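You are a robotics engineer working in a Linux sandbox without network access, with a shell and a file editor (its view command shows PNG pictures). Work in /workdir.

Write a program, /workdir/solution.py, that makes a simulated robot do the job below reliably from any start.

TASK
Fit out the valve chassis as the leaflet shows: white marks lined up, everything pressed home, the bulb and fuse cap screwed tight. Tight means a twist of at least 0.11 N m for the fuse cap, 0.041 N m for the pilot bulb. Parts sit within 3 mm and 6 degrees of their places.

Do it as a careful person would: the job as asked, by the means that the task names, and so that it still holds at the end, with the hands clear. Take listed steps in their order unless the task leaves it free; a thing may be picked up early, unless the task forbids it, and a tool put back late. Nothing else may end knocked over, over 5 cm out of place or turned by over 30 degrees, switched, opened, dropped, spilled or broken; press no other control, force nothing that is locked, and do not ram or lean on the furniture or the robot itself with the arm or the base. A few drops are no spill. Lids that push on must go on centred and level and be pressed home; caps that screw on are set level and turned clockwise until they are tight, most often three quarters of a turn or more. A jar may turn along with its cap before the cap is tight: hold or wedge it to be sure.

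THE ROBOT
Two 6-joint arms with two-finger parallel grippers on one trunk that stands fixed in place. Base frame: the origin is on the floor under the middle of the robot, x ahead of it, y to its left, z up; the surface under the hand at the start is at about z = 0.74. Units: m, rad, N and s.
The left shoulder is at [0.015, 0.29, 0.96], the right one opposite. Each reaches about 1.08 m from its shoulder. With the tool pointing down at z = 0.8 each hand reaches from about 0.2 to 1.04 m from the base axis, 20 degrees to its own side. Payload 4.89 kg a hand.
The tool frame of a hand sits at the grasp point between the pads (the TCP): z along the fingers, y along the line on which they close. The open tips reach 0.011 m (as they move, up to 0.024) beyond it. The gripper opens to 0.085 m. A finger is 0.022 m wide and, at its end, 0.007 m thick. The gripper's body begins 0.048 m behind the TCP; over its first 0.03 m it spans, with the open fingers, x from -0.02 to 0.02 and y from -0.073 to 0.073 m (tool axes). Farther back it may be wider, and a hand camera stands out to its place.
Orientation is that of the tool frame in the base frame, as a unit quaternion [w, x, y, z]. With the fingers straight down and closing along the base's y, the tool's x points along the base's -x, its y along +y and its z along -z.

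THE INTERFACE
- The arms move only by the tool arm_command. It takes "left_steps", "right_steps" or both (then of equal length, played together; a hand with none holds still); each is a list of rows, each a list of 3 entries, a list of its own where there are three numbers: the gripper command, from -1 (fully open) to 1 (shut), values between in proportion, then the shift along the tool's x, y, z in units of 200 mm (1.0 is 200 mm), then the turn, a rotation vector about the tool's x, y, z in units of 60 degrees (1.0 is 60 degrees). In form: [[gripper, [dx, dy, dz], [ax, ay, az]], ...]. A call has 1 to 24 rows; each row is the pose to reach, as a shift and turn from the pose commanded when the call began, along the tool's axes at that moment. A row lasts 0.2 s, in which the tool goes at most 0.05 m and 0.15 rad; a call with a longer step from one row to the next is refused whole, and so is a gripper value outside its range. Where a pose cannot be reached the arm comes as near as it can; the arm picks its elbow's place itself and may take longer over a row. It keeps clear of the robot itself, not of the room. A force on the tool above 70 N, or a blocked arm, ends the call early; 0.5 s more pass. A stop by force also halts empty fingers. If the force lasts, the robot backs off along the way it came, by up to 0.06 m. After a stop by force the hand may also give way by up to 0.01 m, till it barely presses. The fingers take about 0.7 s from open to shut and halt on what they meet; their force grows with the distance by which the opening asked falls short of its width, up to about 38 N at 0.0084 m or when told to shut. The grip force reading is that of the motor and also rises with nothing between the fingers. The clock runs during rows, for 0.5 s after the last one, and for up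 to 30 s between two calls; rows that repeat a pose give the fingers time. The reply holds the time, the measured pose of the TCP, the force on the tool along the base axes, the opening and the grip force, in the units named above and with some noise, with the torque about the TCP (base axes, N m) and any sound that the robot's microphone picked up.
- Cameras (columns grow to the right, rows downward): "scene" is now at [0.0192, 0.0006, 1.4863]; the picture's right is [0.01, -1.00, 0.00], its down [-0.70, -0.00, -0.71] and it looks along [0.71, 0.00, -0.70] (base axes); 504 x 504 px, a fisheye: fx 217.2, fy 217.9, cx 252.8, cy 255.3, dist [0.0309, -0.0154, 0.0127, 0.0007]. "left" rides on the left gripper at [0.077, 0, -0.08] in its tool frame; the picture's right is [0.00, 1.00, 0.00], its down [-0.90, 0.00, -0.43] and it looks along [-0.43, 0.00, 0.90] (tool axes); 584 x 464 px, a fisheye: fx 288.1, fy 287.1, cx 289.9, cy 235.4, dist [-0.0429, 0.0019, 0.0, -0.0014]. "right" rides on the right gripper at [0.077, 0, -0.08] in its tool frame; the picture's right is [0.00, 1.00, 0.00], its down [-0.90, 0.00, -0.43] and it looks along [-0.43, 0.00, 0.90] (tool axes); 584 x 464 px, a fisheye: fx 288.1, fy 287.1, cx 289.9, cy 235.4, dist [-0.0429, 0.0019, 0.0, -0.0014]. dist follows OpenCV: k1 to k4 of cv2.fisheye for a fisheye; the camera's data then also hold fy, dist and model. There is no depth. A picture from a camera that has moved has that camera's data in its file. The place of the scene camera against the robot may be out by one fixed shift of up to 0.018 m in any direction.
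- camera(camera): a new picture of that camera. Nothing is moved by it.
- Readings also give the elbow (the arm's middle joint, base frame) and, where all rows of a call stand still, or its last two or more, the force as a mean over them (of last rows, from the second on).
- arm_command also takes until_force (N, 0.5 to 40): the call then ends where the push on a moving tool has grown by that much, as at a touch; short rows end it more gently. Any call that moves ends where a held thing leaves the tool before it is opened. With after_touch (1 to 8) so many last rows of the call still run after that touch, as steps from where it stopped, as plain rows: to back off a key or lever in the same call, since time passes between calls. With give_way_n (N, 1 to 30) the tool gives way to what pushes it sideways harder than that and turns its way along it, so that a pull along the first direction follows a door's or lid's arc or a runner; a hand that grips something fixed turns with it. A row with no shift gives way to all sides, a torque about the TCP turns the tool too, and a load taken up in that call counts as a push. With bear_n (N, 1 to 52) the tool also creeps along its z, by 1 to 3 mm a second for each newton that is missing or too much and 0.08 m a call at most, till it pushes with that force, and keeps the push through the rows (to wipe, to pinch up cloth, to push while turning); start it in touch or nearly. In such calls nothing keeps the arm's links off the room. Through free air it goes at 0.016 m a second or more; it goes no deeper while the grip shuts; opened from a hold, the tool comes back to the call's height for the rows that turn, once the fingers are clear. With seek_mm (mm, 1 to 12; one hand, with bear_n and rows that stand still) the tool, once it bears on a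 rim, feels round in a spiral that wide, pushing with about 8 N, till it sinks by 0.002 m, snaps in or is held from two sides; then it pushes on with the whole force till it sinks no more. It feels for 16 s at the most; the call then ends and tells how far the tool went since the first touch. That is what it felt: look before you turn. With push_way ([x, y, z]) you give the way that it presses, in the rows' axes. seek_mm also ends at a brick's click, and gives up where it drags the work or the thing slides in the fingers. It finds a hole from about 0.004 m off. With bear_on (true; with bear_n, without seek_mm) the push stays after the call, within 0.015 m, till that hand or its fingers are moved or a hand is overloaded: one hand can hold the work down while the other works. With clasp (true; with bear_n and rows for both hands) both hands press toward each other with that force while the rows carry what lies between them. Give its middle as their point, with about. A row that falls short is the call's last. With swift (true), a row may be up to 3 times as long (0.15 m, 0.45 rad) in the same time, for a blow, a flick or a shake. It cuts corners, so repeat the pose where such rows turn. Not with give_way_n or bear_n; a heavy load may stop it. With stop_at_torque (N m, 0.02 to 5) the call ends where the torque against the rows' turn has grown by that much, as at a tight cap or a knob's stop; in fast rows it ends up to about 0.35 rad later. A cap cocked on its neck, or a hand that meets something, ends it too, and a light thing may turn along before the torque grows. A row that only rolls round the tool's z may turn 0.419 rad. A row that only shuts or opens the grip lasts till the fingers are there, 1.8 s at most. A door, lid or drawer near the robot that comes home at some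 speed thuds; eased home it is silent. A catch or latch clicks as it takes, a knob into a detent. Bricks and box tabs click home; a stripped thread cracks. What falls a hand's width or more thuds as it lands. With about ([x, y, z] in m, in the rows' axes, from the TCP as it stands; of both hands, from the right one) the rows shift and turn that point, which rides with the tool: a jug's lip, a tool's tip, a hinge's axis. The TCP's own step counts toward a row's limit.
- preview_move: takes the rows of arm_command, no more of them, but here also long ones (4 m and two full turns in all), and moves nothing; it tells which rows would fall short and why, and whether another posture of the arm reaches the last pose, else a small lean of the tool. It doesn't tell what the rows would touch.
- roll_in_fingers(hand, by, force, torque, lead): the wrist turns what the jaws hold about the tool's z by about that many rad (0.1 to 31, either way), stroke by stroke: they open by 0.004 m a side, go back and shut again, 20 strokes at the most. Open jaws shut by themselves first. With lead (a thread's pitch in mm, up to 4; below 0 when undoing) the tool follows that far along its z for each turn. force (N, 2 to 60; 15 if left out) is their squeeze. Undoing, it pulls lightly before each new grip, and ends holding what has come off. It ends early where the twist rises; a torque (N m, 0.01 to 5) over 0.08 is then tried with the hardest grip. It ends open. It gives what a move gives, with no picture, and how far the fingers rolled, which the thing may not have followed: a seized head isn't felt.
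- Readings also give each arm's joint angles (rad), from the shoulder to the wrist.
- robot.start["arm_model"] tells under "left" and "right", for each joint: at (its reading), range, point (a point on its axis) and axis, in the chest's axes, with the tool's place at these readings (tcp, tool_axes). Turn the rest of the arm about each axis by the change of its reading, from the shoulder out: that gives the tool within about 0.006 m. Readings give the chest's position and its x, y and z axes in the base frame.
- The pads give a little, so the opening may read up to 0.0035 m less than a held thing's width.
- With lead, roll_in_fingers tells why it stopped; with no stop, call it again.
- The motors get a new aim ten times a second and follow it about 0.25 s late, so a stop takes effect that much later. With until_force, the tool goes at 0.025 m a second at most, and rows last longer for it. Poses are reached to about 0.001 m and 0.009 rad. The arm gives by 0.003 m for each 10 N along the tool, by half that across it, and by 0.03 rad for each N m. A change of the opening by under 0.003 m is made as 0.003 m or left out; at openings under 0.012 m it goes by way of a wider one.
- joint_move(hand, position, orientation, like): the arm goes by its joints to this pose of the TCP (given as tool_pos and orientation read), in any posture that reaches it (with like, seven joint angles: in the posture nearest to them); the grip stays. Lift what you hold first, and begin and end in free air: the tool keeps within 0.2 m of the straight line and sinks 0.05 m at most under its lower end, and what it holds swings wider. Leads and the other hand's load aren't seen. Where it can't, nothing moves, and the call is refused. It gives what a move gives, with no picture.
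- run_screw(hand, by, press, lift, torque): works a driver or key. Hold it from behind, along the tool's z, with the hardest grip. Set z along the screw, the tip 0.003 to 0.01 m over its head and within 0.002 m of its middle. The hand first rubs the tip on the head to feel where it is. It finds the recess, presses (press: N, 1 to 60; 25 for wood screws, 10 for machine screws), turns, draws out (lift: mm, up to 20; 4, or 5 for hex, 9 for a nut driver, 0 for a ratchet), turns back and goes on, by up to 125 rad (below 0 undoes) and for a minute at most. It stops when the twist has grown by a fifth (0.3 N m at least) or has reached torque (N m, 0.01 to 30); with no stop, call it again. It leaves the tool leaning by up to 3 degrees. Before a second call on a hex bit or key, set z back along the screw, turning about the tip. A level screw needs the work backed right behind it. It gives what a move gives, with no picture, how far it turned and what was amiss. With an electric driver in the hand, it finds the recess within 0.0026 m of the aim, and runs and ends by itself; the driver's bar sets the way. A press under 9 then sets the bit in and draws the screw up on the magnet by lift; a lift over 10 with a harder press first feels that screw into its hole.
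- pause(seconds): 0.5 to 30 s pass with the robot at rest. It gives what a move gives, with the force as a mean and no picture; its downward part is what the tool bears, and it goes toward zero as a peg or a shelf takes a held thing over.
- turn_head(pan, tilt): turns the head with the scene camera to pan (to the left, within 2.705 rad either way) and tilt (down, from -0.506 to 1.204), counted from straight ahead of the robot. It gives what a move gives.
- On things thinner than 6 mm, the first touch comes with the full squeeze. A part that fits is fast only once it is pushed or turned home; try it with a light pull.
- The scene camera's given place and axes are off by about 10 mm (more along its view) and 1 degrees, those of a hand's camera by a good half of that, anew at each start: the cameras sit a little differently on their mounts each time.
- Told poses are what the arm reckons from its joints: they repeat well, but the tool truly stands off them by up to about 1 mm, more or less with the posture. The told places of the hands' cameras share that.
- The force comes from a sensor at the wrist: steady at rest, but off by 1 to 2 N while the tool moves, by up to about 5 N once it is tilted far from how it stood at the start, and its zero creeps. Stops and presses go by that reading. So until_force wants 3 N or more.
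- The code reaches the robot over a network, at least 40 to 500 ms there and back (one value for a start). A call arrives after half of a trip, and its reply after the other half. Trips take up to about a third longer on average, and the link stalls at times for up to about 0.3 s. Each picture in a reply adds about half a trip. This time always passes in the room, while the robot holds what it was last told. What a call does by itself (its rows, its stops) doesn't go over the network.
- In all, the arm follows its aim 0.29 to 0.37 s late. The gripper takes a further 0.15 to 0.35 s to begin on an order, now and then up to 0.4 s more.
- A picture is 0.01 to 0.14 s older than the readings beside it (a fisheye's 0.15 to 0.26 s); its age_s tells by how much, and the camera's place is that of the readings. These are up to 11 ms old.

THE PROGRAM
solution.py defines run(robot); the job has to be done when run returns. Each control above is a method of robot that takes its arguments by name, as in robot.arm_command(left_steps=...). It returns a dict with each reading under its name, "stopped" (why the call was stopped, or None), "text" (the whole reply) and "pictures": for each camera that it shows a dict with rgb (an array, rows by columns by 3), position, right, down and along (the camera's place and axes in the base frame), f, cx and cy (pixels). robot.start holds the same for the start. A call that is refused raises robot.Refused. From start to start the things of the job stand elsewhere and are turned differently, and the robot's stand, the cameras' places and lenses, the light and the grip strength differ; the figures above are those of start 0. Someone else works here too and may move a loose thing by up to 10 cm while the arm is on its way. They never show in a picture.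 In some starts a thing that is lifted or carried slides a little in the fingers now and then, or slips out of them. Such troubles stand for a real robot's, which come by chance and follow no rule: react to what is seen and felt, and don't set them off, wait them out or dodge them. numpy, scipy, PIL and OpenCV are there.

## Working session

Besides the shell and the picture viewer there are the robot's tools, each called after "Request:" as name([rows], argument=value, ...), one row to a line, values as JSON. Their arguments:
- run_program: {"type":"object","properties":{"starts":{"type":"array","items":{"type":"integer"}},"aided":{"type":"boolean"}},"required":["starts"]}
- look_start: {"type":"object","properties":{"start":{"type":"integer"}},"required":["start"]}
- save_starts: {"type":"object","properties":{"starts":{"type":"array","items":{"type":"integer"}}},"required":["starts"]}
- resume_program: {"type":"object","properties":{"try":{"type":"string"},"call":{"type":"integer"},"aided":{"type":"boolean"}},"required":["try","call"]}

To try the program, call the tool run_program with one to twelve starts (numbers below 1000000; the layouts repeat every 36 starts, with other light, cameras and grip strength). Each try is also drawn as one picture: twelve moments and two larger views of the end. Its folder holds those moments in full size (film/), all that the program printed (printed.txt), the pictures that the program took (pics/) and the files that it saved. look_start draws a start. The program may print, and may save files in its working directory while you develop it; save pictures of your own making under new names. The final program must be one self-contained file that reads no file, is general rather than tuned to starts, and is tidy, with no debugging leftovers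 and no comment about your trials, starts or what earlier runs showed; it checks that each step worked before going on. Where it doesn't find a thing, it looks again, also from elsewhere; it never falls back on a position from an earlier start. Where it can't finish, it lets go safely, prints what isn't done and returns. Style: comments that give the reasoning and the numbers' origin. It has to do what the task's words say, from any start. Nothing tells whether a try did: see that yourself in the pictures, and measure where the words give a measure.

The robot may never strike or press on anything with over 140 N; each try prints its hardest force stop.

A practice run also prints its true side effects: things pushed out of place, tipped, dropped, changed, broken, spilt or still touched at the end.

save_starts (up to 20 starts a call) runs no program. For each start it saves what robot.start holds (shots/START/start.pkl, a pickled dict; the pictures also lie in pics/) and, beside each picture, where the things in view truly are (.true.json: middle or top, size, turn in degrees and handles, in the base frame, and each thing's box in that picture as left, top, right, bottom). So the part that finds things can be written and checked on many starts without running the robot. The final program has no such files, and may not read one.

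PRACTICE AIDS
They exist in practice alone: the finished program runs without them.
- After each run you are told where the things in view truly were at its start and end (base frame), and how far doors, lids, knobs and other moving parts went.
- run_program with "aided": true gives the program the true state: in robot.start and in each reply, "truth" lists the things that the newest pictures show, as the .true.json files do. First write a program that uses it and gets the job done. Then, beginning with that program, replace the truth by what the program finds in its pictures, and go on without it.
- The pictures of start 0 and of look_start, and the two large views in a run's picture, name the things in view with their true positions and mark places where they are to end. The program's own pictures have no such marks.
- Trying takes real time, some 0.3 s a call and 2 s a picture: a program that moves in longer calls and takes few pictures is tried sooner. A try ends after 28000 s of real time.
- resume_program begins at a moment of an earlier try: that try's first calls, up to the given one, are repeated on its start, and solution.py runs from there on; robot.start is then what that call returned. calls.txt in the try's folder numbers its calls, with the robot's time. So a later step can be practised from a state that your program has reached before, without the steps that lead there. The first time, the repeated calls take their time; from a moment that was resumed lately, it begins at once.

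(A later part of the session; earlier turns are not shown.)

```bash
cd /workdir && cat src/50_finding* src/55_in_hand*
```

```text
class Ground:
    """A map of the bench in 2 mm cells: the height of what a part can rest on."""
    CORNER, CELL, SIZE = np.array([0.25, -0.85]), 2 * MM, (480, 850)

    def __init__(self, things):
        self.height = np.full(self.SIZE, BENCH_TOP, np.float32)
        self.known = np.zeros(self.SIZE, np.uint8)
        solids = [(thing.T @ solid.T, solid) for thing in things for solid in thing.shape.solids
                  if thing.name in ("bench", "rack", "board", "chassis")]
        for T, solid in sorted(solids, key=lambda s: s[0][2, 3] + s[1].half[2]):
            # A little smaller than it is, so that a part beside it isn't taken to rest on it.
            rim = level(np.arange(12) * 30 * DEG) + Z if solid.radii else CORNERS[[1, 5, 7, 3]]
            rim = place(T, rim * np.maximum(solid.half - [2 * MM, 2 * MM, 0], 0))
            outline = np.rint((rim[:, :2] - self.CORNER) / self.CELL).astype(np.int32)[:, ::-1]
            cv2.fillConvexPoly(self.height, outline, float(rim[0, 2]))
            cv2.fillConvexPoly(self.known, outline, 1)

    def under(self, points):
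        cell = np.rint((points[..., :2] - self.CORNER) / self.CELL).astype(int)
        return self.height[cell[..., 0].clip(0, self.SIZE[0] - 1), cell[..., 1].clip(0, self.SIZE[1] - 1)]

    def on_chassis(self, points):
        return self.under(points) > BENCH_TOP + (DECK - 5) * MM

    def chart(self, sights, colours, lift, every, near=None):
        """Mean evidence for any of some materials at a height over each few cells, and the places of those cells."""
        rows, columns = np.mgrid[:self.SIZE[0]:every, :self.SIZE[1]:every]
        points = np.dstack([np.dstack([rows, columns]) * self.CELL + self.CORNER, self.height[rows, columns] + lift])
        wanted = self.known[rows, columns] > 0
        if near is not None:
            wanted &= norm(points[..., :2] - near[0][:2]) < near[1]
        total, count = np.zeros((2, wanted.sum()))
        for sight in sights:
            p = place(inv(sight.view.camera), points[wanted]).astype(np.float32)
            shows, odds = sight.evidence(p, np.array([[COLOUR[name]] for name in colours.split()]))
            weight = shows * np.minimum(0.3 / norm(p), 1) ** 2
            total, count = total + weight * odds.max(0), count + weight
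        chart = np.full(rows.shape, -1.0)
        chart[wanted] = (total - 0.2) / (count + 0.2)
        return chart, points


class Clue(NamedTuple):
    """How to start looking for a thing: a patch of these colours, this far along it and of this radius (mm)."""
    colours: str
    along: float
    radius: float


# In the order of search: large and plainly coloured things first, so that their pixels are
# accounted for before smaller things of like colour are looked for.
CLUES = {
    "capacitor": Clue("blue", 55, 16), "coil": Clue("copper", 49, 16), "rectifier": Clue("red", 22, 16),
    "small valve": Clue("yellow", 22, 14), "can": Clue("silver", 40, 19), "output valve": Clue("black", 22, 16),
    "tuning knob": Clue("ivory brass", 9, 16), "hood": Clue("lacquer maroon", 17, 10),
    "small knob": Clue("brown brass", 9, 12), "bulb": Clue("opal", 17, 6), "fuse cap": Clue("black", 10, 10),
    "fuse": Clue("steel", 22, 3),
}
FURNITURE = {"chassis": Clue("deck", 40, 90), "rack": Clue("wood", 20, 90), "board": Clue("wood", 16, 90),
             "leaflet": Clue("paper", 0, 60)}


def peaks(chart, points, width, count):
    smooth = ndimage.gaussian_filter(chart, width / 2)
    top = (smooth == ndimage.maximum_filter(smooth, int(2 * width) + 3)) & (smooth > -0.6)
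    return points[top][np.argsort(-smooth[top])[:count]]


def find_bench(views):
    """The bench top: the smallest rectangle round the large blue patches."""
    sights = [Sight(v, [ENDLESS_BENCH]) for v in views]
    for sight in sights:
        sight.material[sight.material == COLOUR["bench"]] = COLOUR["room"]
    chart, points = Ground([ENDLESS_BENCH]).chart(sights, "bench", 0.0, 3)
    patches, _ = ndimage.label(ndimage.binary_opening(ndimage.gaussian_filter(chart, 1) > -0.5, iterations=2))
    if not patches.any():
        return None
    sizes = np.bincount(patches[patches > 0])
    bench = points[sizes[patches] > 0.1 * sizes.max()]
    centre, size, angle = cv2.minAreaRect(bench[:, :2].astype(np.float32))
    x, y = np.array(size) / 2 / MM
    return Thing("bench", Shape(box("bench", (-x, x), (-y, y), (-30, 0))),
                 pose([*centre, BENCH_TOP], turn(Z * angle * DEG)))


ENDLESS_BENCH = Thing("bench", Shape(box("bench", (-500, 2000), (-2000, 2000), (-300, 0))), pose(Z * BENCH_TOP))


def upright(x):
    """Pose on the bench from x, y and heading."""
    return pose(np.insert(x[..., :2], 2, BENCH_TOP, -1), turn(x[..., 2:3] * Z))


def find_furniture(sights, ground, name):
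    """The best upright pose of a large thing, or None."""
    shape, clue = SHAPES[name], FURNITURE[name]

    # The leaflet is read from the robot's side; the square boards repeat each quarter turn.
    headings = np.arange(*{"leaflet": (-45, 46), "chassis": (0, 360)}.get(name, (0, 90)), 15) * DEG
    chart, points = ground.chart(sights, clue.colours, clue.along * MM, 5)
    starts = []
    for spot in peaks(chart, points, clue.radius / 10, 4):
        wide = 0.21 if name == "leaflet" else 0.03
        xs = np.stack(grid(*(c + np.arange(-wide, wide + MM, 0.03) for c in spot[:2]), headings), 1)
        values = merit(sights, shape, upright(xs), 400)
        starts += [xs[i] for i in np.argsort(-values)[:2]]
        starts.append(starts[-2] + [0, 0, np.pi * (name == "chassis")])
    found = [climb(lambda x: merit(sights, shape, upright(x), 500), x, [0.02, 0.02, 0.12], 5) for x in starts]
    if not found:
        return None
    x = found[np.argmax(merit(sights, shape, upright(np.array(found)), 2000))]
    # The sockets repeat each 62 mm along the chassis, so a pose that is one socket off fits rather well too.
    steps = (0, -0.062, 0.062) if name == "chassis" else (0,)
    found = upright(np.array([climb(lambda x: merit(sights, shape, upright(x), 2000), x + step * level(x[2]),
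                                    [0.006, 0.006, 0.04], 6) for step in steps]))
    T = found[np.argmax(merit(sights, shape, found, 3000))]
    return Thing(name, shape, T) if likeness(sights, shape, T)[0] > 0.2 else None


UPRIGHT = np.cos(13 * DEG)  # nothing comes to rest at a smaller lean than this


def swung(name, T, x):
    """The part at T, shifted by x[:3] and turned about its clue by a heading, a pitch and a roll."""
    pivot = pose(Z * CLUES[name].along * MM)
    T = T @ pivot
    across = unit(np.cross(Z, T[..., :3, 2] + 1e-9 * X))
    R = turn(x[..., 3:4] * Z) @ turn(x[..., 4:5] * across) @ T[..., :3, :3] @ turn(x[..., 5:6] * Z)
    return pose(T[..., :3, 3] + x[..., :3], R) @ inv(pivot)


def headroom(name, ground, T):
    """How far the part could be let down before it meets the ground."""
    points = place(T, SHAPES[name].hull)
    return (points[..., 2] - ground.under(points)).min(-1)


def rested(name, ground, T):
    return pose(np.multiply.outer(-headroom(name, ground, T), Z)) @ T


def lies_plainly(name, ground, T):
    """Whether the part stands on an end, or lies flat on the ground, rather than leaning on something."""
    return abs(T[2, 2]) > UPRIGHT or abs(T[2, 2]) < 0.12 and abs(headroom(name, ground, T)) < 3 * MM


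def slopes(name, T):
    """Whether a plainly lying part may have a slope: a plug has, for its base and its body differ in width."""
    return KINDS[name].pins > 0 and abs(T[2, 2]) < 0.9


def settled(name, ground, T):
    """A part that lies plainly, made exactly level or upright and let down: the pictures tell that less well."""
    if not slopes(name, T):
        slope = np.arcsin(np.clip(T[2, 2], -1, 1))
        T = swung(name, T, np.eye(6)[4] * (slope - np.round(T[2, 2]) * np.pi / 2))
    # What stands lower than the ground may stand in a hole.
    return rested(name, ground, T) if 0 < headroom(name, ground, T) < 4 * MM or abs(T[2, 2]) < 0.9 else T


def fitness(sights, ground, name, T, samples, plainly):
    """The merit of each pose, less what speaks against a part's coming to rest so."""
    shape = SHAPES[name]
    worth = merit(sights, shape, T, samples)
    if plainly:
        # Things come to lie with their weight low: each 0.4 mm of height costs a hundredth of the merit.
        doubt = (T[:, 2, 3] + 0.45 * length_of(name) * T[:, 2, 2]) / 0.04 * (np.abs(T[:, 2, 2]) < 0.99).all()
    else:
        points = place(T, shape.skin[0][:100])
        doubt = 4 * np.mean(points[..., 2] < ground.under(points) - MM, 1)
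    return worth - np.abs(worth).max() * doubt


def adjusted(sights, ground, name, T, scale, samples, plainly):
    """The pose near T whose colours fit the sights best; if plainly, one that lies low on the ground."""
    T = settled(name, ground, T) if plainly else T
    tilted, reach = abs(T[2, 2]) < 0.99, (CLUES[name].radius / 4 + 1) * MM
    spread = scale * np.array([reach, reach, reach * (not plainly), 0.2, 0.15, 0.15 * (name == "coil")])
    spread[3:5] *= [tilted or name == "coil", slopes(name, T) or not plainly]

    def poses(x):
        return rested(name, ground, swung(name, T, x)) if plainly and tilted else swung(name, T, x)

    return poses(climb(lambda x: fitness(sights, ground, name, poses(x), samples, plainly), np.zeros(6), spread,
                       5 if plainly else 7, 36))


class Find(NamedTuple):
    """A part's pose, with what speaks for it."""
    T: np.ndarray
    like: float  # see likeness
    pixels: float
    around: float  # see halo
    support: float  # the share of its outline that lies on edges
    chance: float  # how likely a part is to come to rest so

    @property
    def worth(self):
        return self.like - 0.7 * max(self.around + 0.5, 0)

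    def rank(self, name):
        radius = CLUES[name].radius
        if self.worth < 0.5 or self.pixels < 8 * radius:
            return 0.0
        return ((self.like - 0.4 * self.around) * min(self.pixels, 400 * radius) ** 0.25
                * (0.3 + self.support) * self.chance
                * (0.7 if name == "fuse cap" and self.T[2, 2] < -0.9 else 1.0))


def weighed(sights, name, T, support=0.0, chance=1.0):
    return Find(T, *likeness(sights, SHAPES[name], T), halo(sights, SHAPES[name], T), support, chance)


def sharpened(sights, ground, name, T):
    """The pose near T that fits the part's edges; T itself where they are unclear."""
    plainly, pivot = lies_plainly(name, ground, T), pose(Z * length_of(name) / 2)
    T = settled(name, ground, T) if plainly else T

    def changed(x):
        return pose(x[:3] + (T @ pivot)[:3, 3], turn(x[3:]) @ T[:3, :3]) @ inv(pivot)

    tilt = 0.1 if not plainly else 0.02 if slopes(name, T) else 1e-3
    near = [t for t in sights[0].things if t.name not in ("bench", "hand", "link") and t.gap(T[:3, 3], 0.15) < 0.15]
    spread = [1.5 * MM, 1.5 * MM, (0.2 if plainly else 1.5) * MM, tilt, tilt, 0.05]
    fit = fit_edges([s.view for s in sights], SHAPES[name], lambda x, view: (view.camera, changed(x)),
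                    spread, 1, (4, 2.5, 1.5), 2 * MM, near)
    support = fit.support.mean()
    T = changed(fit.x) if support > 0.4 else T
    # What leans needs a prop above its lowest point, though that may be a part that isn't found yet.
    points = place(T, SHAPES[name].hull)
    propped = any(t.gap(points[points[:, 2] > points[:, 2].min() + 0.01], 0.01).min(initial=1) < 3 * MM for t in near)
    return weighed(sights, name, T, support, 1.0 if plainly else 0.85 if propped else 0.65)


def slid_to_edges(sights, ground, name, find):
    """A shadow passes for a plug's black base, so a lying plug's edges are also tried farther along its axis."""
    if not slopes(name, find.T) or find.support > 0.6:
        return find
    shifts = np.array([-15, -10, -5, 5, 10, 15]) * MM
    return best_of(name, [find] + [sharpened(sights, ground, name, find.T @ pose(Z * s)) for s in shifts]) or find


def best_at(sights, ground, name, spot):
    """The likeliest pose of a part whose clue is at the spot, or None."""
    shape, clue, finds = SHAPES[name], CLUES[name], []

    def attitudes(pitches, lifts=(0,)):
        pitch, heading, lift, along = grid(pitches, np.arange(0, 360, 22.5), lifts, [1, 0.6, 1.4])
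        return (pose(spot + np.outer(lift, Z)) @ spin(Z, heading * DEG) @ spin(Y, pitch * DEG)
                @ pose(-np.outer(along * clue.along * MM, Z)))

    plain = rested(name, ground, attitudes([90, 0, 180]))
    if KINDS[name].pins and ground.under(spot) > BENCH_TOP + 0.01:
        # It may also stand with its pins in one of the rack's holes.
        plain = np.vstack([plain, pose(-Z * KINDS[name].pins * MM) @ rested(name, ground, attitudes([0]))])
    for tries, plainly in ((plain, True), (attitudes([30, 50, 70, 110, 130], (0, 0.01)), False)):
        values, along = fitness(sights, ground, name, tries, 150, plainly), tries[:, :3, 2]
        for _ in range(3):
            best = values.argmax()
            values[along @ along[best] > 0.6] = -np.inf
            T = adjusted(sights, ground, name, tries[best], 1, 200, plainly)
            if likeness(sights, shape, T)[0] < 0.3:
                break
            finds.append(sharpened(sights, ground, name, adjusted(sights, ground, name, T, 0.4, 600, plainly)))
        if plainly and best_of(name, finds):
            finds.append(slid_to_edges(sights, ground, name, best_of(name, finds)))
    # The chassis's own fittings have the colours of many a part, so there the edges have to fit as well.
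    least = 0.4 * ground.on_chassis(spot)
    return best_of(name, [find for find in finds if find.support >= least and has_room(name, find.T, sights[0].things)])


def best_of(name, finds):
    return max((find for find in finds if find and find.rank(name) > 0), key=lambda find: find.rank(name), default=None)


def fuse_in_well(sights, ground):
    """The fuse is thin and dull, so it is first looked for in its board's well, at each quarter turn of the board."""
    finds = []
    for board in (thing for thing in sights[0].things if thing.name == "board"):
        for T in board.T @ spin(Z, np.arange(4) * 90 * DEG) @ pose(FUSE_WELL):
            near = nearest(sights, T[:3, 3])
            if near:
                finds.append(sharpened(near, ground, "fuse", adjusted(near, ground, "fuse", T, 0.7, 600, True)))
    return best_of("fuse", finds)


def nearest(sights, spot):
    return sorted((s for s in sights if s.faces(spot)), key=lambda s: norm(s.eye - spot))[:4]


def has_room(name, T, things):
    """Two things can't be in one place. Pins and the board are left out, as holes and wells aren't in the shapes."""
    skin = SHAPES[name].skin[0][:200]
    points = place(T, skin[skin[:, 2] > KINDS[name].pins * MM])
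    return not any(np.mean(t.gap(points, 0.0) < -3 * MM) > 0.05 for t in things if t.name != "board")


def find_parts(sights, ground, name, count, near=None):
    """Up to count parts of this kind. Each is entered in the sights, so that nothing is found twice."""
    size = CLUES[name].radius * MM
    every, found, best = 1 if size < 8 * MM else 2, [], {}
    while len(found) < count:
        find = fuse_in_well(sights, ground) if name == "fuse" else None
        if find is None:
            # Of a can that stands on the bench little shows but its upper end.
            for colours, lift in [(CLUES[name].colours, size)] + [("sheen", length_of(name))] * (name == "can"):
                chart, points = ground.chart(sights, colours, lift, every, near)
                spots = peaks(chart, points, size / (every * ground.CELL), 2 * (count - len(found)) + 4)
                for spot in spots - Z * (lift - size):
                    if tuple(spot) not in best and nearest(sights, spot):
                        best[tuple(spot)] = best_at(nearest(sights, spot), ground, name, spot)
            find = best_of(name, best.values())
        if find is None:
            break
        found.append(Thing(name, SHAPES[name], find.T))
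        for sight in sights:
            sight.add(found[-1], 1.5 * MM)
        # A part just found changes what is left to explain around it.
        best = {spot: find for spot, find in best.items() if found[-1].gap(np.array(spot), 1.0) > length_of(name)}
    return found


def moved(T, x):
    """A standing thing's pose, shifted by x[:3] and turned about its own upright by x[3]."""
    return pose(x[..., :3]) @ T @ spin(Z, x[..., 3])


def fitted_upright(views, thing, things, spread=(0.003, 0.003, 1e-5, 0.03), slide=3):
    """A standing thing's pose by its edges, and the share of them that the views bear out."""
    fit = fit_edges(views, thing.shape, lambda x, view: (view.camera, moved(thing.T, x)), spread, slide,
                    others=[t for t in things if t is not thing and t.name != "bench"])
    return moved(thing.T, fit.x), fit.support.mean()


def calibrate(views, chassis):
    """The true mount of one hand's camera, and the chassis as that arm reckons it, from rolled views.

    A camera may sit 15 mm off its told place, which is some 20 pixels here: so the first slide is long."""
    mount, T = inv(views[0].tool) @ views[0].camera, chassis.T
    for slide, reaches in ((28, (8, 6)), (8, (5, 3)), (2, (3, 2, 1.5))):
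        fit = fit_edges(views, chassis.shape, lambda x, view: (view.tool @ mount @ nudge(x[4:]), moved(T, x)),
                        [0.006, 0.006, 0.0001, 0.03] + [0.006] * 3 + [0.01] * 3, slide, reaches)
        mount, T = mount @ nudge(fit.x[4:]), moved(T, fit.x)
    return mount, T, fit.support


# ---------------------------------------------------------------- a part in a hand

@lru_cache(maxsize=None)
def opaque(name):
    """The part without what takes its colour from what lies behind or around it."""
    return Shape(*[s for s in SHAPES[name].solids if s.colour not in EDGE_TRUST])


def grip_in(views, things, name, grip):
    """The part's pose in the holding tool's frame, and the share of its edges that the views bear out.

    The holder rolls between the views and the camera stays. So the pictures also tell how far the
    two arms' reckonings disagree, and that error drops out."""
    station = pose(Z * np.clip(inv(grip)[2, 3], 0, length_of(name)))

    def changed(grip, x):
        pivot = grip @ station
        return pose(x[..., :3] + pivot[:3, 3], turn(x[..., 3:6]) @ pivot[:3, :3]) @ inv(station)

    def by_edges(start):
        fit = fit_edges(views, SHAPES[name], lambda x, v: (pose(x[6:]) @ v.camera, v.holder @ changed(start, x)),
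                        [2 * MM, 0.3 * MM, 2 * MM, 0.005, 0.04, 0.005] + [0.4 * MM] * 3, 3, (4, 3, 2, 1.5), 1.2 * MM)
        return changed(start, fit.x), fit.support.mean()

    sights = [Sight(v, things, with_room=True) for v in views]

    def value(x):
        return sum(merit([s], opaque(name), s.view.holder @ changed(grip, x), 500) for s in sights)

    # Between flat pads a part can slide along them and swing about the line on which they close:
    # mostly a little, but far once it has slid to their edge.
    little, far = np.array([[2.5, 0.2, 2.5, 0, 60, 0], [10, 0.2, 10, 0, 500, 0]]) / 1000
    fits = [by_edges(grip)] + [by_edges(changed(grip, climb(value, np.zeros(6), little, 7))) for _ in range(2)]
    if max(support for _, support in fits) < 0.5:
        fits += [by_edges(changed(grip, climb(value, np.zeros(6), far, 12, 72))) for _ in range(3)]
    return max(fits, key=lambda fit: fit[1])


def as_seen(view, name, grip):
    """The held part's pose in the room, shifted to where this one view shows its outline."""
    T = view.holder @ grip
    fit = fit_edges([view], SHAPES[name], lambda x, v: (v.camera, pose(x) @ T),
                    [0.5 * MM] * 3, 2, (3, 2, 1.5), 1.2 * MM)
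    return pose(fit.x) @ T


def hole_contrast(view, name, grip, height):
    """How much darker the middle of the part's end at that height is than the ring round it (log)."""
    T, (middle, inner, outer, _) = as_seen(view, name, grip), KINDS[name].hole

    def brightness(radii):
        points = level(ROLLS)[:, None] * radii[:, None] * MM + Z * height
        return np.median(view.sample(view.pixels(place(inv(view.camera) @ T, points))).mean(-1), 0) + 1.5

    return np.log(brightness(np.linspace(inner, outer, 6)).max() / brightness(np.linspace(0, middle, 6)).mean())


def mark_scores(views, name, grip):
    """For each degree round the part's base: how much whiter than the base it is over the base's whole height."""
    band = SHAPES[name].solids[2]
    heights = band.T[2, 3] + (band.half[2] - 1.2 * MM) * np.linspace(-1, 1, 7)
    out = level((np.arange(360) - 90) * DEG)
    points = (out * band.radii[0])[None] + np.outer(heights, Z)[:, None]
    total, count = np.zeros((2, 360))
    for view in views:
        T = as_seen(view, name, grip)
        eye, room = view.camera[:3, 3], place(T, points.reshape(-1, 3))
        uv = view.pixels(place(inv(view.camera), room))
        seen = (view.inside(uv) & unhidden(eye, room, [Thing(name, SHAPES[name], T)], view.body)).reshape(7, 360)
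        facing = np.sum(unit((inv(T) @ view.camera)[:3, 3] - points[3]) * out, 1)
        usable = (seen.sum(0) >= 4) & (facing > 0.25)
        if usable.sum() < 25:
            continue
        # White is high in the weakest colour. Print leaves the base's ends bare, the mark doesn't.
        white = np.log(view.sample(uv.reshape(7, 360, 2)).min(-1) + 25)
        white = np.where(seen, white, np.inf).min(0)[usable]
        total[usable] += (white - np.median(white)) * facing[usable] ** 4
        count[usable] += facing[usable] ** 4
    return np.where(count > 0, total / np.maximum(count, 1e-9), np.nan)


def mark_in(views, name, grip):
    """The angle about the part's axis from its frame's -y to its white mark; None if that doesn't show."""
    scores = mark_scores(views, name, grip)
    # The stripe is about 12 degrees wide, with bare base on both sides.
    inner = np.mean([np.roll(scores, k) for k in range(-3, 4)], 0)
    sides = np.maximum(*[np.mean([np.roll(scores, s * k) for k in range(11, 15)], 0) for s in (-1, 1)])
    stripe = np.nan_to_num(inner - sides, nan=-1.0)
    peak = stripe.argmax()
    if stripe[peak] < 0.35:
        return None
    around = np.arange(peak - 11, peak + 12)
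    weights = np.clip(np.nan_to_num(scores[around % 360]) - sides[peak] - 0.3 * stripe[peak], 0, 0.4 * stripe[peak])
    angle = np.average(around, weights=weights)
    # A coil's mark is in the middle of one of its four faces.
    return (90 * round(angle / 90) if name == "coil" else angle) * DEG
```

```bash
cd /workdir && cat src/60_moving* src/70_grasps*
```

```text
# ---------------------------------------------------------------- moving

class Trouble(Exception):
    """A step didn't work; the text says what was seen or felt."""


class Arm:
    """An arm at each of a stack of tool poses, as points and balls, to test its gaps."""

    def __init__(self, name, tools, opening, load=None, fine=True):
        self.tools, self.shapes = tools, [(gripper(opening), np.eye(4))] + ([load] if load else [])
        points = np.vstack([place(T, shape.hull if fine else shape.skin[0][:250]) for shape, T in self.shapes])
        self.points = place(tools, points)
        # Only the finger tips are known to a millimetre; farther back the hand gets up to 3 mm more.
        self.padding = np.clip((-points[:, 2] - 10 * MM) / 10, 0, 3 * MM)
        q = inverse(name, tools)
        self.reached = room_in_joints(q) > -0.05
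        links = forward(name, np.nan_to_num(q, nan=1.0))[1]
        self.balls = np.concatenate([np.linspace(a, b, n, axis=1) for (a, b, _), n in zip(links, BALLS)], 1)
        self.radii = np.repeat([radius for _, _, radius in links], BALLS)

    def gaps(self, things, within=0.02):
        """The gap to each thing (first axis) at each pose."""
        gaps = np.full((len(things) + 1, len(self.tools)), within)
        for points, radii in ((self.points, self.padding), (self.balls, self.radii)):
            low, high = points.min((0, 1)), points.max((0, 1))
            for row, thing in zip(gaps, things):
                size = norm(thing.shape.highs.max(0) - thing.shape.lows.min(0)) / 2
                if norm(np.clip(thing.middle, low, high) - thing.middle) < size + within + radii.max():
                    row[:] = np.minimum(row, (thing.gap(points, within + radii.max()) - radii).min(1))
        return np.where(self.reached, gaps, -1.0)

    def gap_to(self, other, within=0.02):
        """The gap to the other arm at each pair of poses."""
        gap = (norm(self.balls[:, :, None] - other.balls[:, None]) - self.radii[:, None] - other.radii).min((1, 2))
        for a, b in ((self, other), (other, self)):
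            for shape, T in a.shapes:
                frame = inv(a.tools @ T)
                gap = np.minimum(gap, shape.gap(place(frame, b.points), within).min(1))
                gap = np.minimum(gap, (shape.gap(place(frame, b.balls), within + b.radii.max()) - b.radii).min(1))
        return gap


BALLS = (6, 3, 8, 3, 3, 4)  # along each link
ROW_SHIFT, ROW_TURN = 0.046, 0.138  # a row may go 0.05 m and 0.15 rad
GUARD = 6  # N: well over the 2 N by which the force reading wanders in a move
TRAVEL_GAP = 0.018


def first_good(order, test, most=300, batch=12):
    """The first index of that order that passes the test, which takes them by batches."""
    for start in range(0, min(len(order), most), batch):
        good = test(order[start:start + batch])
        if good.any():
            return order[start + good.argmax()]
    return None


def ranked(costs):
    return np.argsort(costs)[:np.isfinite(costs).sum()]


class Hand:
    def __init__(self, name, start):
        self.name, self.offset = name, np.zeros(3)  # offset: from this arm's reckoning to the common frame
        self.read(start)
        self.aim, self.asked = self.tool, FULL_OPENING
        told = start["pictures"][name]
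        self.mount = inv(self.tool) @ pose(told["position"], axes(told["along"], np.array(told["right"])))
        self.part, self.grip = None, None  # what it holds, and that thing's pose in the tool's frame
        self.measured = None  # the opening at which that pose was measured
        self.way_out = None  # while it is in among things: the pose in free air that it came from
        self.rest = pose([0.48, 0.5 * SIDE[name], 1.02], axes(-Z, -X))

    def read(self, reply):
        w, *xyz = reply[self.name + "_orientation"]
        self.tool = pose(reply[self.name + "_tool_pos"] + self.offset, Rotation.from_quat([*xyz, w]).as_matrix())
        self.opening = reply[self.name + "_width"]
        self.force, self.torque = (np.array(reply[f"{self.name}_wrist_{k}"]) for k in ("force", "torque"))

    def at(self, tools, fine=False):
        """This arm as it is now, but at these tool poses."""
        if self.part:
            return Arm(self.name, tools, self.opening, (self.part.shape, self.grip), fine)
        return Arm(self.name, tools, max(self.opening, self.asked), None, fine)

    def body(self):
        """The hand and the arm as things that may hide others."""
        links = forward(self.name, np.nan_to_num(inverse(self.name, self.tool), nan=1.0))[1]
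        return [Thing("hand", gripper(self.opening), self.tool)] + [
            Thing("link", Shape(rod("robot", (-15, norm(b - a) / MM + 15), radius / MM)),
                  pose(a, axes(b - a, np.array([0.3, 0.5, 0.8])))) for a, b, radius in links]

    def eyeing(self, eyes, aways, rolls):
        """Tool poses whose camera looks from the eyes back along these directions, over its own fingers."""
        return pose(eyes, axes(-aways, Z)) @ spin(Z, rolls) @ spin(X, -12 * DEG) @ inv(self.mount)

    def strain(self, tools):
        """What it costs to go to these poses: a little for the way, more near the joints' limits."""
        q = inverse(self.name, tools)
        room = room_in_joints(q)
        way = np.abs(q - np.nan_to_num(inverse(self.name, self.aim))) @ [1, 1, 1, 1, 1, 0.5]
        return np.where(room > 0, 0.04 * way + np.maximum(1 - room / 0.2, 0) ** 2 / 2, np.inf)


class Mover:
    """Moves both arms among the things that it knows of."""

    def __init__(self, robot):
        self.robot, self.reply = robot, robot.start
        self.halt = None  # why the last move was stopped
        self.snapped = False  # whether a snap has been heard since this was last cleared
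        self.hands = [Hand(name, robot.start) for name in SIDE]
        self.things = [ENDLESS_BENCH]
        self.doubtful = []  # places where things may no longer be as they were seen

    def other(self, hand):
        return self.hands[hand is self.hands[0]]

    def note(self, reply):
        self.reply, self.snapped = reply, self.snapped or "snap" in reply["text"]
        for hand in self.hands:
            hand.read(reply)

    def play(self, paths, hold=0, **options):
        """Take each hand through its poses, one a row, and hold the last. False if the call was stopped."""
        paths = {hand: np.concatenate([path] + [path[-1:]] * hold) for hand, path in paths.items()}
        while len(next(iter(paths.values()))):
            rows = {hand: inv(hand.aim) @ path[:24] for hand, path in paths.items()}
            # A rotation vector jumps at half a turn, so a call ends before that.
            count = min(int(np.cumprod(norm(turn_of(r)) < 2.6).sum()) for r in rows.values())
            steps = {hand.name + "_steps": [[1 - 2 * hand.asked / FULL_OPENING, (T[:3, 3] / 0.2).round(6).tolist(),
                                             (turn_of(T) / (60 * DEG)).round(6).tolist()] for T in r[:count]]
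                     for hand, r in rows.items()}
            self.note(self.robot.arm_command(**steps, **options))
            # Rows count from the commanded pose. Where the robot has changed that by itself, or has
            # had time to settle on it, the measured pose stands for it.
            self.halt = self.reply["stopped"] or ("out of reach" in self.reply["text"] and "a pose was out of reach")
            settled = hold >= 2 and all(len(path) == count for path in paths.values())
            for hand, path in paths.items():
                hand.aim = hand.tool if self.halt or settled else path[count - 1]
            self.notice_losses()
            if self.halt:
                return False
            paths = {hand: path[count:] for hand, path in paths.items()}
        return True

    def notice_losses(self):
        """Jaws that are told to shut do so once the part has left them; it takes them a moment."""
        for hand in self.hands:
            if hand.part and self.halt and "force" not in self.halt:
                self.note(self.robot.pause(seconds=1.5))
            if hand.part and hand.opening < 1.5 * MM:
                name, hand.part = hand.part.name, None
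                self.doubtful.append(place(hand.tool, hand.grip[None, :3, 3])[0])
                raise Trouble(f"the {name} left the {hand.name} hand")

    def glide(self, hand, goal, step=ROW_SHIFT, turn_step=ROW_TURN, **options):
        """Go straight to a pose."""
        way = inv(hand.aim) @ goal
        count = int(max(norm(way[:3, 3]) / step, norm(turn_of(way)) / turn_step)) + 1
        return self.play({hand: between(hand.aim, goal, np.arange(1, count + 1) / count)}, **options)

    def stay(self, hand, rows):
        self.play({hand: hand.aim[None]}, hold=rows)

    def set_jaws(self, hand, opening):
        hand.asked = float(np.clip(opening, 0, FULL_OPENING))
        self.stay(hand, 0)

    def leg(self, a, b, least):
        """Tool poses of both arms between two postures (2 x 6 joint angles), at most a row apart."""
        shares = np.linspace(0, 1, 41)
        for _ in range(2):
            tools = [forward(h.name, q0 + np.outer(shares, q1 - q0))[0] for h, q0, q1 in zip(self.hands, a, b)]
            ways = np.array([inv(T[:-1]) @ T[1:] for T in tools])
            rows = np.maximum(norm(ways[..., :3, 3]) / ROW_SHIFT, norm(turn_of(ways)) / ROW_TURN).max(0)
            done = np.concatenate([[0], np.cumsum(rows + 1e-9)])
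            shares = np.interp(np.linspace(0, done[-1], int(done[-1] * least) + 2), done, shares)
        return tools

    def clearance(self, tools):
        left, right = (hand.at(T) for hand, T in zip(self.hands, tools))
        return np.min([*left.gaps(self.things), *right.gaps(self.things), left.gap_to(right)], 0)

    def route(self, start, end):
        """Postures from start to end with a clear way from each to the next, or None."""
        def tools_at(q):
            return [forward(hand.name, angles[None])[0] for hand, angles in zip(self.hands, q)]

        def clear(a, b):
            gaps = self.clearance(self.leg(a, b, 1.5))
            # An end that lies nearer to something may keep that gap for the first few rows.
            ramp = 3 * MM * np.maximum(np.arange(len(gaps)) - 2, 0) - 1.5 * MM
            wanted = [ramp + (max(gap, 3 * MM) if q is start or q is end else 1.0)
                      for q, gap in ((a, gaps[0]), (b, gaps[-1]))]
            return np.all((gaps >= np.minimum(np.minimum(wanted[0], wanted[1][::-1]), TRAVEL_GAP))[int(a is start):])

        def changed(q, change):
            new = np.array([inverse(h.name, change(h, T[0])) for h, T in zip(self.hands, tools_at(q))])
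            return np.where(room_in_joints(new)[:, None] > 0, new, q)

        def stops():
            """First the obvious ones: one arm after the other, higher up, drawn back, at rest. Then any near a way."""
            rest = np.array([inverse(hand.name, hand.rest) for hand in self.hands])
            yield from np.array([[start[0], end[1]], [end[0], start[1]]])
            for shift in np.array([[0, 0, 0.07], [-0.03, 0.06, 0.1], [-0.1, 0.1, 0.15]]):
                for q in ((start + end) / 2, start, end):
                    yield changed(q, lambda hand, T: pose(shift * [1, SIDE[hand.name], 1]) @ T)
                    yield changed(q, lambda hand, T: backed(T, shift[2]))
            yield rest
            for tree in ways * 150:
                base = tree[RANDOM.integers(len(tree))][-1]
                q = base + RANDOM.random((2, 1)) ** 3 * (rest - base) + RANDOM.normal(0, 0.1, (2, 6))
                yield np.clip(q, JOINT_LOW, JOINT_HIGH)

        if clear(start, end):
            return [start, end]
        # Two trees of clear ways grow from the ends until a stop joins them.
        ways = ([[start]], [[end]])
        for stop in stops():
            if self.clearance(tools_at(stop))[0] < TRAVEL_GAP:
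                continue
            for tree in ways:
                near = tree[:1] + sorted(tree[1:], key=lambda way: norm((way[-1] - stop).ravel()))[:2]
                tree += itertools.islice((way + [stop] for way in near if clear(way[-1], stop)), 1)
            out, back = (tree[-1] for tree in ways)
            if out[-1] is back[-1]:
                return out + back[-2::-1]
        return None

    def loosen(self, hand):
        """No route begins at the very end of the reach, or in touch with a thing: feel a short way out, upward."""
        if hand.at(hand.aim[None]).gaps(self.things).min() > 0:
            return
        steps = RANDOM.normal(0, [0.02] * 3 + [0.05] * 3, (400, 6))
        steps[:, 2] = np.abs(steps[:, 2])
        tools = pose(steps[:, :3]) @ hand.aim @ pose(R=turn(steps[:, 3:]))
        costs = hand.strain(tools) + 20 * norm(steps[:, :2]) + 2 * norm(steps[:, 3:])
        best = first_good(ranked(costs), lambda batch: hand.at(tools[batch]).gaps(self.things).min(0) > 0.005)
        if best is not None:
            self.glide(hand, tools[best], step=0.01, until_force=GUARD)

    def travel(self, goals, hold=2):
        """Through free air to these tool poses; a hand without a goal goes to its resting place."""
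        for hand in self.hands:
            self.loosen(hand)
        goals = [goals.get(hand, hand.rest) for hand in self.hands]
        start = np.array([inverse(hand.name, hand.aim) for hand in self.hands])
        end = np.array([inverse(hand.name, T) for hand, T in zip(self.hands, goals)])
        postures = self.route(start, end) if np.isfinite([start, end]).all() else None
        if postures is None:
            raise Trouble("no clear way for the arms")
        for hand in self.hands:
            hand.way_out = None
        # Each leg begins with the end of the one before: a row of rest, so that no corner is cut.
        paths = np.concatenate([self.leg(a, b, 1) for a, b in zip(postures, postures[1:])], 1)[:, 1:]
        if not self.play(dict(zip(self.hands, paths)), hold):
            raise Trouble("stopped on the way: " + self.halt)

    def look(self, hand):
        picture = self.robot.camera(camera=hand.name)["pictures"][hand.name]
        return self.view_of(hand, picture)

    def view_of(self, hand, picture):
        other = self.other(hand)
        return View(picture, hand.name, hand.tool, hand.mount, hand.body()[:1] + other.body(), other.tool)

    def vantage(self, hand, point, distance, shun=()):
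        """A tool pose whose camera sees the point from above, but not from the shunned places; or None."""
        slant, heading, roll, farther = grid(np.arange(5, 60, 15) * DEG, *[np.arange(12) * 30 * DEG] * 2, [1, 1.3, 1.7])
        away = level(heading) * np.sin(slant)[:, None] + np.outer(np.cos(slant), Z)
        eyes = point + away * distance * farther[:, None]
        # The fingers fill the picture's lower part, so the point is put 15 degrees above its middle.
        tools = pose(eyes, axes(-away, level(roll))) @ spin(X, -15 * DEG) @ inv(hand.mount)
        costs = hand.strain(tools) + slant + 2 * np.log(farther)
        for eye in shun:
            costs += 4 * np.maximum(0.6 - angle_between(away, eye - point), 0)
        for hiding in ([t for t in self.things if t.gap(point, MM) > 0], []):
            best = first_good(ranked(costs), lambda batch: (hand.at(tools[batch]).gaps(self.things).min(0) > 0.015) & [
                unhidden(eye, point[None], hiding, [])[0] for eye in eyes[batch]])
            if best is not None:
                return tools[best]
        return None


# ---------------------------------------------------------------- grasps
# A grasp is the tool's pose in the part's frame.

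PAD_HALF_WIDTH, PAD_LENGTH = 0.011, 0.0375


@lru_cache(maxsize=None)
def profile(name):
    """Places along the part, a millimetre apart, and its half width at each."""
    stations = np.arange(0.5 * MM, length_of(name), MM)
    radii = np.zeros(len(stations))
    for solid in SHAPES[name].solids:
        z = stations - solid.T[2, 3]
        radii = np.maximum(radii, (np.abs(z) <= solid.half[2]) * (solid.radius(z) if solid.radii else solid.half[0]))
    return stations, radii


def endwise(grasps):
    """Whether the jaws close along the part's axis, not across it. That serves only to get it away from a wall."""
    return np.abs(grasps[..., 2, 1]) > 0.9


def pinch(name, grasps, tips=None):
    """For each grasp: the width between the pads, and the length of the line along which they hold.

    tips: how far the finger tips stand beyond the grasps' origins, if not as at the part's usual width."""
    stations, radii = profile(name)
    p = place(inv(grasps), np.outer(stations, Z))
    depth = (tip_reach(2 * np.median(radii)) if tips is None else tips) - p[..., 2]
    beyond = np.stack([np.abs(p[..., 0]) - PAD_HALF_WIDTH, np.maximum(-depth, depth - PAD_LENGTH)], -1)
    # A slice whose middle is beyond the pads may still meet them farther out, where it is thinner.
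    out = (np.maximum(beyond - MM, 0) / (np.abs(grasps[..., None, 2, 2::-2]) + 0.01)).max(-1)
    radius = np.sqrt(np.maximum(radii ** 2 - out ** 2, 0)).max(-1)
    # The pads give by over a millimetre, so they also hold what is that much thinner. Pins are no handle.
    holding = (beyond.max(-1) < -MM) & (radii > radius[..., None] - 1.3 * MM) & (stations > KINDS[name].pins * MM)
    return np.where(endwise(grasps), length_of(name), 2 * radius), holding.sum(-1) * MM


def askew(name, grasps):
    """How much wider the square coil is between jaws that stand askew to its faces, which are 24 mm wide."""
    return (name == "coil") * 0.024 * (np.abs(grasps[..., :2, 1]).sum(-1) - 1)


def shakiness(name, grasps):
    """What a grasp costs for holding the part over less than the wanted length."""
    held = pinch(name, grasps)[1] / (KINDS[name].hold * MM)
    return np.where(held > 0.35, 2.5 * np.maximum(1 - held, 0) ** 2, np.inf)


def lean_of(grasps):
    return angle_between(grasps[..., :3, 2], -Z)


class Grasps:
    """The usable grasps of one kind of part, all from its +x side; turning them about its axis gives the rest."""

    def __init__(self, name):
        kind, length = KINDS[name], length_of(name)
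        short = length < 0.04
        # The pads may overhang a short part's end, to leave the more of it to the other hand.
        stations = np.arange(-5 * MM, length + 6 * MM, 2 * MM) if short else np.arange(2 * MM, length, 5 * MM)
        bites = np.unique(np.round(np.array([2, 4.5, 7, 10, 14, 19]).clip(0, profile(name)[1].max() / MM + 8))) * MM
        across = [0, np.pi], [0]
        sides = grid(np.arange(30, 151, 15) * DEG, stations, bites, *across)
        # Along the axis, and nearly so, the depth alone matters: from the top, and from the foot.
        depths = np.array(kind.depths) * MM
        tops = grid(np.array([0, 10, 20, 30, 40]) * DEG, length - depths + 3 * MM, [3 * MM], *across)
        if name == "bulb":
            # Two hands can hardly share its glass. The pads' corner, 4.8 mm past its axis and 18 mm from its foot,
            # takes it from the bench at a slant with which it can go straight to its holder.
            lean, twist, aside = grid(np.array([35, 45, 55]) * DEG, *across)
            bite = (4.8 * MM - PAD_HALF_WIDTH * np.cos(lean)) / np.sin(lean)
            station = 18 * MM + bite * np.cos(lean) - PAD_HALF_WIDTH * np.sin(lean)
            tops = np.hstack([tops, [lean, station, bite, twist, aside]])
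        feet = grid(np.array([180, 165]) * DEG, depths + kind.pins * MM - 3 * MM, [3 * MM], *across)
        ends = grid([np.pi / 2], [length / 2] if short else [], bites[:2], [np.pi / 2, -np.pi / 2],
                    np.arange(-9, 10, 3) * MM)
        lean, station, bite, twist, aside = np.concatenate([tops, feet, sides, ends], 1)
        z = -np.outer(np.sin(lean), X) - np.outer(np.cos(lean), Z)
        at_tips = pose(np.outer(station, Z) + z * bite[:, None] + np.outer(aside, Y), axes(z, np.cross(Y, z)))
        at_tips = at_tips @ spin(Z, twist)
        width = pinch(name, at_tips, 0.0)[0]
        tools = at_tips @ pose(np.outer(-tip_reach(width), Z))
        # Where the hand is: the stretch of the axis that it keeps the other hand from, and whether the part fits in.
        palm, (low, high) = np.zeros(len(tools)), np.zeros((2, len(tools)))
        for w in np.unique(np.round(width / (2 * MM))):
            rows = np.round(width / (2 * MM)) == w
            points = place(tools[rows], gripper(2 * w * MM + 4 * MM).hull)
            palm[rows] = SHAPES[name].gap(points, 0.01).min(1)
            near = norm(points[..., :2]) < w * MM + 0.016
            low[rows], high[rows] = np.where(near, points[..., 2], 1).min(1), np.where(near, points[..., 2], -1).max(1)
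        # Off its middle, a part's weight twists it in the jaws; a shallow bite or a thin end lets it squirt out.
        final = np.arange(len(tools)) < len(tops[0])
        shallow = np.interp(bite, [2 * MM, 4 * MM, 9 * MM], [1.6, 0.33, 0]) * (np.sin(lean) > 0.7) * ~final
        cost = (shakiness(name, tools) + 5 * np.abs(station - length / 2) * np.sin(lean) + 50 * np.abs(aside)
                + shallow + 0.5 * (width < 1.5 * profile(name)[1].max()))
        keep = np.isfinite(cost) & (palm > 0)
        self.tools, self.width, self.cost, self.low, self.high = (a[keep] for a in (tools, width, cost, low, high))
        self.final = final[keep]  # the grasps with which it can be put in
        self.rolls = np.arange(0, 360, 90 if name == "coil" else 15) * DEG

    def all_round(self, rows=True, rolls=None):
        """These rows at every roll: the grasps, and the row of each."""
        row, roll = grid(np.flatnonzero(np.broadcast_to(rows, len(self.tools))), self.rolls if rolls is None else rolls)
        return spin(Z, roll) @ self.tools[row], row


grasps_of = lru_cache(maxsize=None)(Grasps)
```

```bash
cd /workdir && cat src/75_surveying*
```

```text
# ---------------------------------------------------------------- keeping track of the bench

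class Surveyor(Mover):
    """Finds the bench and what is on it, and keeps that knowledge fresh."""

    def __init__(self, robot):
        super().__init__(robot)
        self.chassis, self.ground = None, None
        self.loose, self.fitted = [], []  # parts that lie about, and those on the chassis; all are in things as well
        self.wanted = Counter(name for name, _ in JOB)  # how many of each kind aren't fitted yet

    def forget(self, part):
        self.loose.remove(part)
        self.things.remove(part)

    def get_bearings(self):
        """Find the bench, the chassis and the leaflet from well in front of where things stand."""
        views = [self.view_of(hand, self.robot.start["pictures"][hand.name]) for hand in self.hands]
        for x, y, z in ((0.52, 0.17, 1.05), (0.55, 0.35, 1.12), (0.6, 0.17, 1.15)):
            self.travel({h: pose([x, y * SIDE[h.name], z], axes(X / 5 - Z, -X)) for h in self.hands})
            views += [self.look(hand) for hand in self.hands]
            bench = find_bench(views)
            if bench is None:
                continue
            things = [bench]
            for name in ("chassis", "leaflet"):
                things.append(find_furniture([Sight(v, things) for v in views], Ground(things), name))
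                if things[-1] is None:
                    break
            else:
                self.chassis, things[2].shape, self.things = things[1], LEAFLET_STAND, things
                return views
        raise Trouble("the chassis and the leaflet aren't both to be seen")

    def rolled_views(self, hand):
        """Views of the chassis for finding a camera's mount.

        Four differ by a roll of the wrist alone, which shows where the camera is from the tool's
        axis. Two more, over the chassis's ends, tell a turned camera from a turned chassis."""
        centre = self.chassis.T[:3, 3] + Z * (SOCKET_TOP + 5) * MM
        slant, heading, distance = grid(np.arange(0, 41, 10) * DEG, np.arange(12) * 30 * DEG, [0.125, 0.16])
        away = level(heading) * np.sin(slant)[:, None] + np.outer(np.cos(slant), Z)
        q = inverse(hand.name, pose(centre + away * distance[:, None], axes(-away, -X)))
        q = np.repeat(q[:, None], 4, 1)
        q[..., 5] = np.array([-135, -45, 45, 135]) * DEG
        tools = forward(hand.name, np.nan_to_num(q, nan=3.0))[0]
        best = first_good(ranked(hand.strain(tools).mean(1) + slant + distance), lambda batch: np.array(
            [hand.at(T).gaps(self.things, 0.04).min() > 0.035 for T in tools[batch]]), batch=1)
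        if best is None:
            raise Trouble(f"the {hand.name} hand can't get over the chassis")
        self.travel({hand: tools[best, 0]})
        views = [self.look(hand)]
        for tool in tools[best, 1:]:
            self.roll_to(hand, tool)
            views.append(self.look(hand))
        for end in (-0.12, 0.12):
            views += self.look_at({hand: centre + end * self.chassis.T[:3, 0] + Z * 0.01}, 0.2)
        return views

    def roll_to(self, hand, tool):
        """Rows that only roll may be three times as long as others."""
        angle = turn_of(inv(hand.aim) @ tool)[2]
        count = int(abs(angle) / 0.35) + 1
        if not self.play({hand: hand.aim @ spin(Z, angle * np.arange(1, count + 1) / count)}, hold=2):
            raise Trouble("stopped in a roll: " + self.halt)

    def look_at(self, points, distance, shun=()):
        """A view of each hand's point; both at once where the arms leave each other room."""
        goals = {hand: self.vantage(hand, point, distance, shun) for hand, point in points.items()}
        goals = {hand: T for hand, T in goals.items() if T is not None}
        together = len(goals) == 2 and self.clearance([goals[h][None] for h in self.hands])[0] > 0.012
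        views = []
        for group in [goals] if together else [{hand: T} for hand, T in goals.items()]:
            self.travel(group)
            views += [self.look(hand) for hand in group]
        return views

    def calibrate_cameras(self, earlier):
        """Find each camera's true mount, and bring both arms to one frame: that of the chassis they both see."""
        seen, views = {}, list(earlier)
        for hand in self.hands:
            for _ in range(3):
                own = self.rolled_views(hand)
                mount, seen[hand], support = calibrate(own, self.chassis)
                if support.mean() > 0.68:
                    break
                self.chassis.T = self.chassis_in(own).T
            else:
                raise Trouble(f"the {hand.name} camera's pictures don't fit the chassis")
            hand.mount, self.chassis.T, views = mount, seen[hand], views + own
        self.chassis.T = between(*seen.values(), [0.5])[0]
        self.chassis.T[2, 3] = BENCH_TOP
        for hand in self.hands:
            hand.offset = self.chassis.T[:3, 3] - seen[hand][:3, 3]
            hand.aim = pose(hand.offset) @ hand.aim
            for view in views:
                if view.hand == hand.name:
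                    view.camera = pose(hand.offset) @ view.tool @ hand.mount
        return views

    def chassis_in(self, views):
        things = [t for t in self.things if t.name in ("bench", "leaflet")]
        chassis = find_furniture([Sight(v, things) for v in views], Ground(things), "chassis")
        if chassis is None:
            raise Trouble("the chassis isn't to be seen")
        return chassis

    def check_chassis(self):
        """See whether the chassis still stands where it did; if not, find it anew, with all that is on it."""
        hand = next(hand for hand in self.hands if not hand.part)
        views = []
        for end in (-0.1, 0.1):
            views += self.look_at({hand: place(self.chassis.T, np.array([[end, -0.03, 0.05]]))[0]}, 0.3)
        T, support = fitted_upright(views, self.chassis, self.things)
        if support < 0.45:
            found = self.chassis_in(views)
            carried = [Thing(t.name, t.shape, found.T @ inv(self.chassis.T) @ t.T) for t in self.fitted]
            T, support = fitted_upright(views, found, carried)
        if support < 0.45:
            raise Trouble("the chassis can't be made out")
        move = T @ inv(self.chassis.T)
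        if norm(T[:3, 3] - self.chassis.T[:3, 3]) > 2 * MM or norm(turn_of(move)) > 0.7 * DEG:
            for thing in [self.chassis] + self.fitted:
                thing.T = move @ thing.T
            self.ground = Ground(self.things)

    def sweep(self, shift=(0, 0)):
        """Views from above of all the bench within reach of the chassis: they overlap by about half."""
        centre = self.chassis.T[:3, 3] + [*shift, 0.01]
        views = []
        for x, y in ((-0.15, 0.17), (-0.13, 0.4), (0.03, 0.42), (0.17, 0.4), (0.17, 0.22), (0.02, 0.22), (0.15, 0.06)):
            views += self.look_at({h: centre + [x, y * SIDE[h.name], 0] for h in self.hands}, 0.25)
        return views

    def survey(self):
        views = self.calibrate_cameras(self.get_bearings())
        close = self.sweep()
        self.things[0] = find_bench(views[:4] + close) or self.things[0]
        sights = [Sight(v, self.things) for v in close + views[-12::2]]
        for name in ("rack", "board"):
            thing = find_furniture(sights, Ground(self.things[:2]), name)
            if thing:
                thing.T = fitted_upright([s.view for s in sights if norm(s.eye - thing.middle) < 0.33], thing,
                                         self.things)[0]
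                self.things.append(thing)
                for sight in sights:
                    sight.add(thing, 0.5 * MM)
        self.ground = Ground(self.things)
        self.find_missing(sights)

    def find_missing(self, sights, near=None):
        held = [hand.part for hand in self.hands if hand.part]
        missing = self.wanted - Counter(part.name for part in self.loose + held)
        for name in CLUES:
            if missing[name]:
                found = find_parts(sights, self.ground, name, missing[name], near)
                self.loose += found
                self.things += found

    def refresh(self, views, point, radius=0.11):
        """Check the loose parts near the point against fresh views; look there for those that are missing."""
        if not views:
            return
        near = [part for part in self.loose if norm(part.middle - point) < radius]
        near.sort(key=lambda part: -part.middle[2])  # the tall ones may hide the low ones
        sights = [Sight(v, [t for t in self.things if t not in near]) for v in views]
        for part in near:
            # A part that these views hardly show is left as it was; so is a leaning one that is still there.
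            find = weighed(sights, part.name, part.T)
            if find.pixels > 0.12 * part.shape.skin[3] * (290 / 0.2) ** 2:
                if lies_plainly(part.name, self.ground, part.T):
                    find = weighed(sights, part.name, adjusted(sights, self.ground, part.name, part.T, 0.5, 600, True))
                if find.worth < 0.5:
                    self.forget(part)
                    continue
                part.T = find.T
            for sight in sights:
                sight.add(part, 1.5 * MM)
        self.find_missing(sights, (point, radius + 0.1))

    def look_over(self, point):
        """Look at a place on the bench from two sides, and take in what lies there now."""
        point, views = np.append(point[:2], self.ground.under(point) + 0.02), []
        hand = self.hands[int(point[1] < 0)]
        hand = self.other(hand) if hand.part else hand
        for _ in range(2):
            views += self.look_at({hand: point}, 0.24, shun=[v.camera[:3, 3] for v in views])
        self.refresh(views, point, 0.17)

    def search(self):
        """Go over the whole bench again, from other places than before, and find all loose parts anew."""
        views = self.sweep(RANDOM.uniform(-0.06, 0.06, 2))
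        for part in list(self.loose):
            self.forget(part)
        self.find_missing([Sight(v, self.things) for v in views])
```

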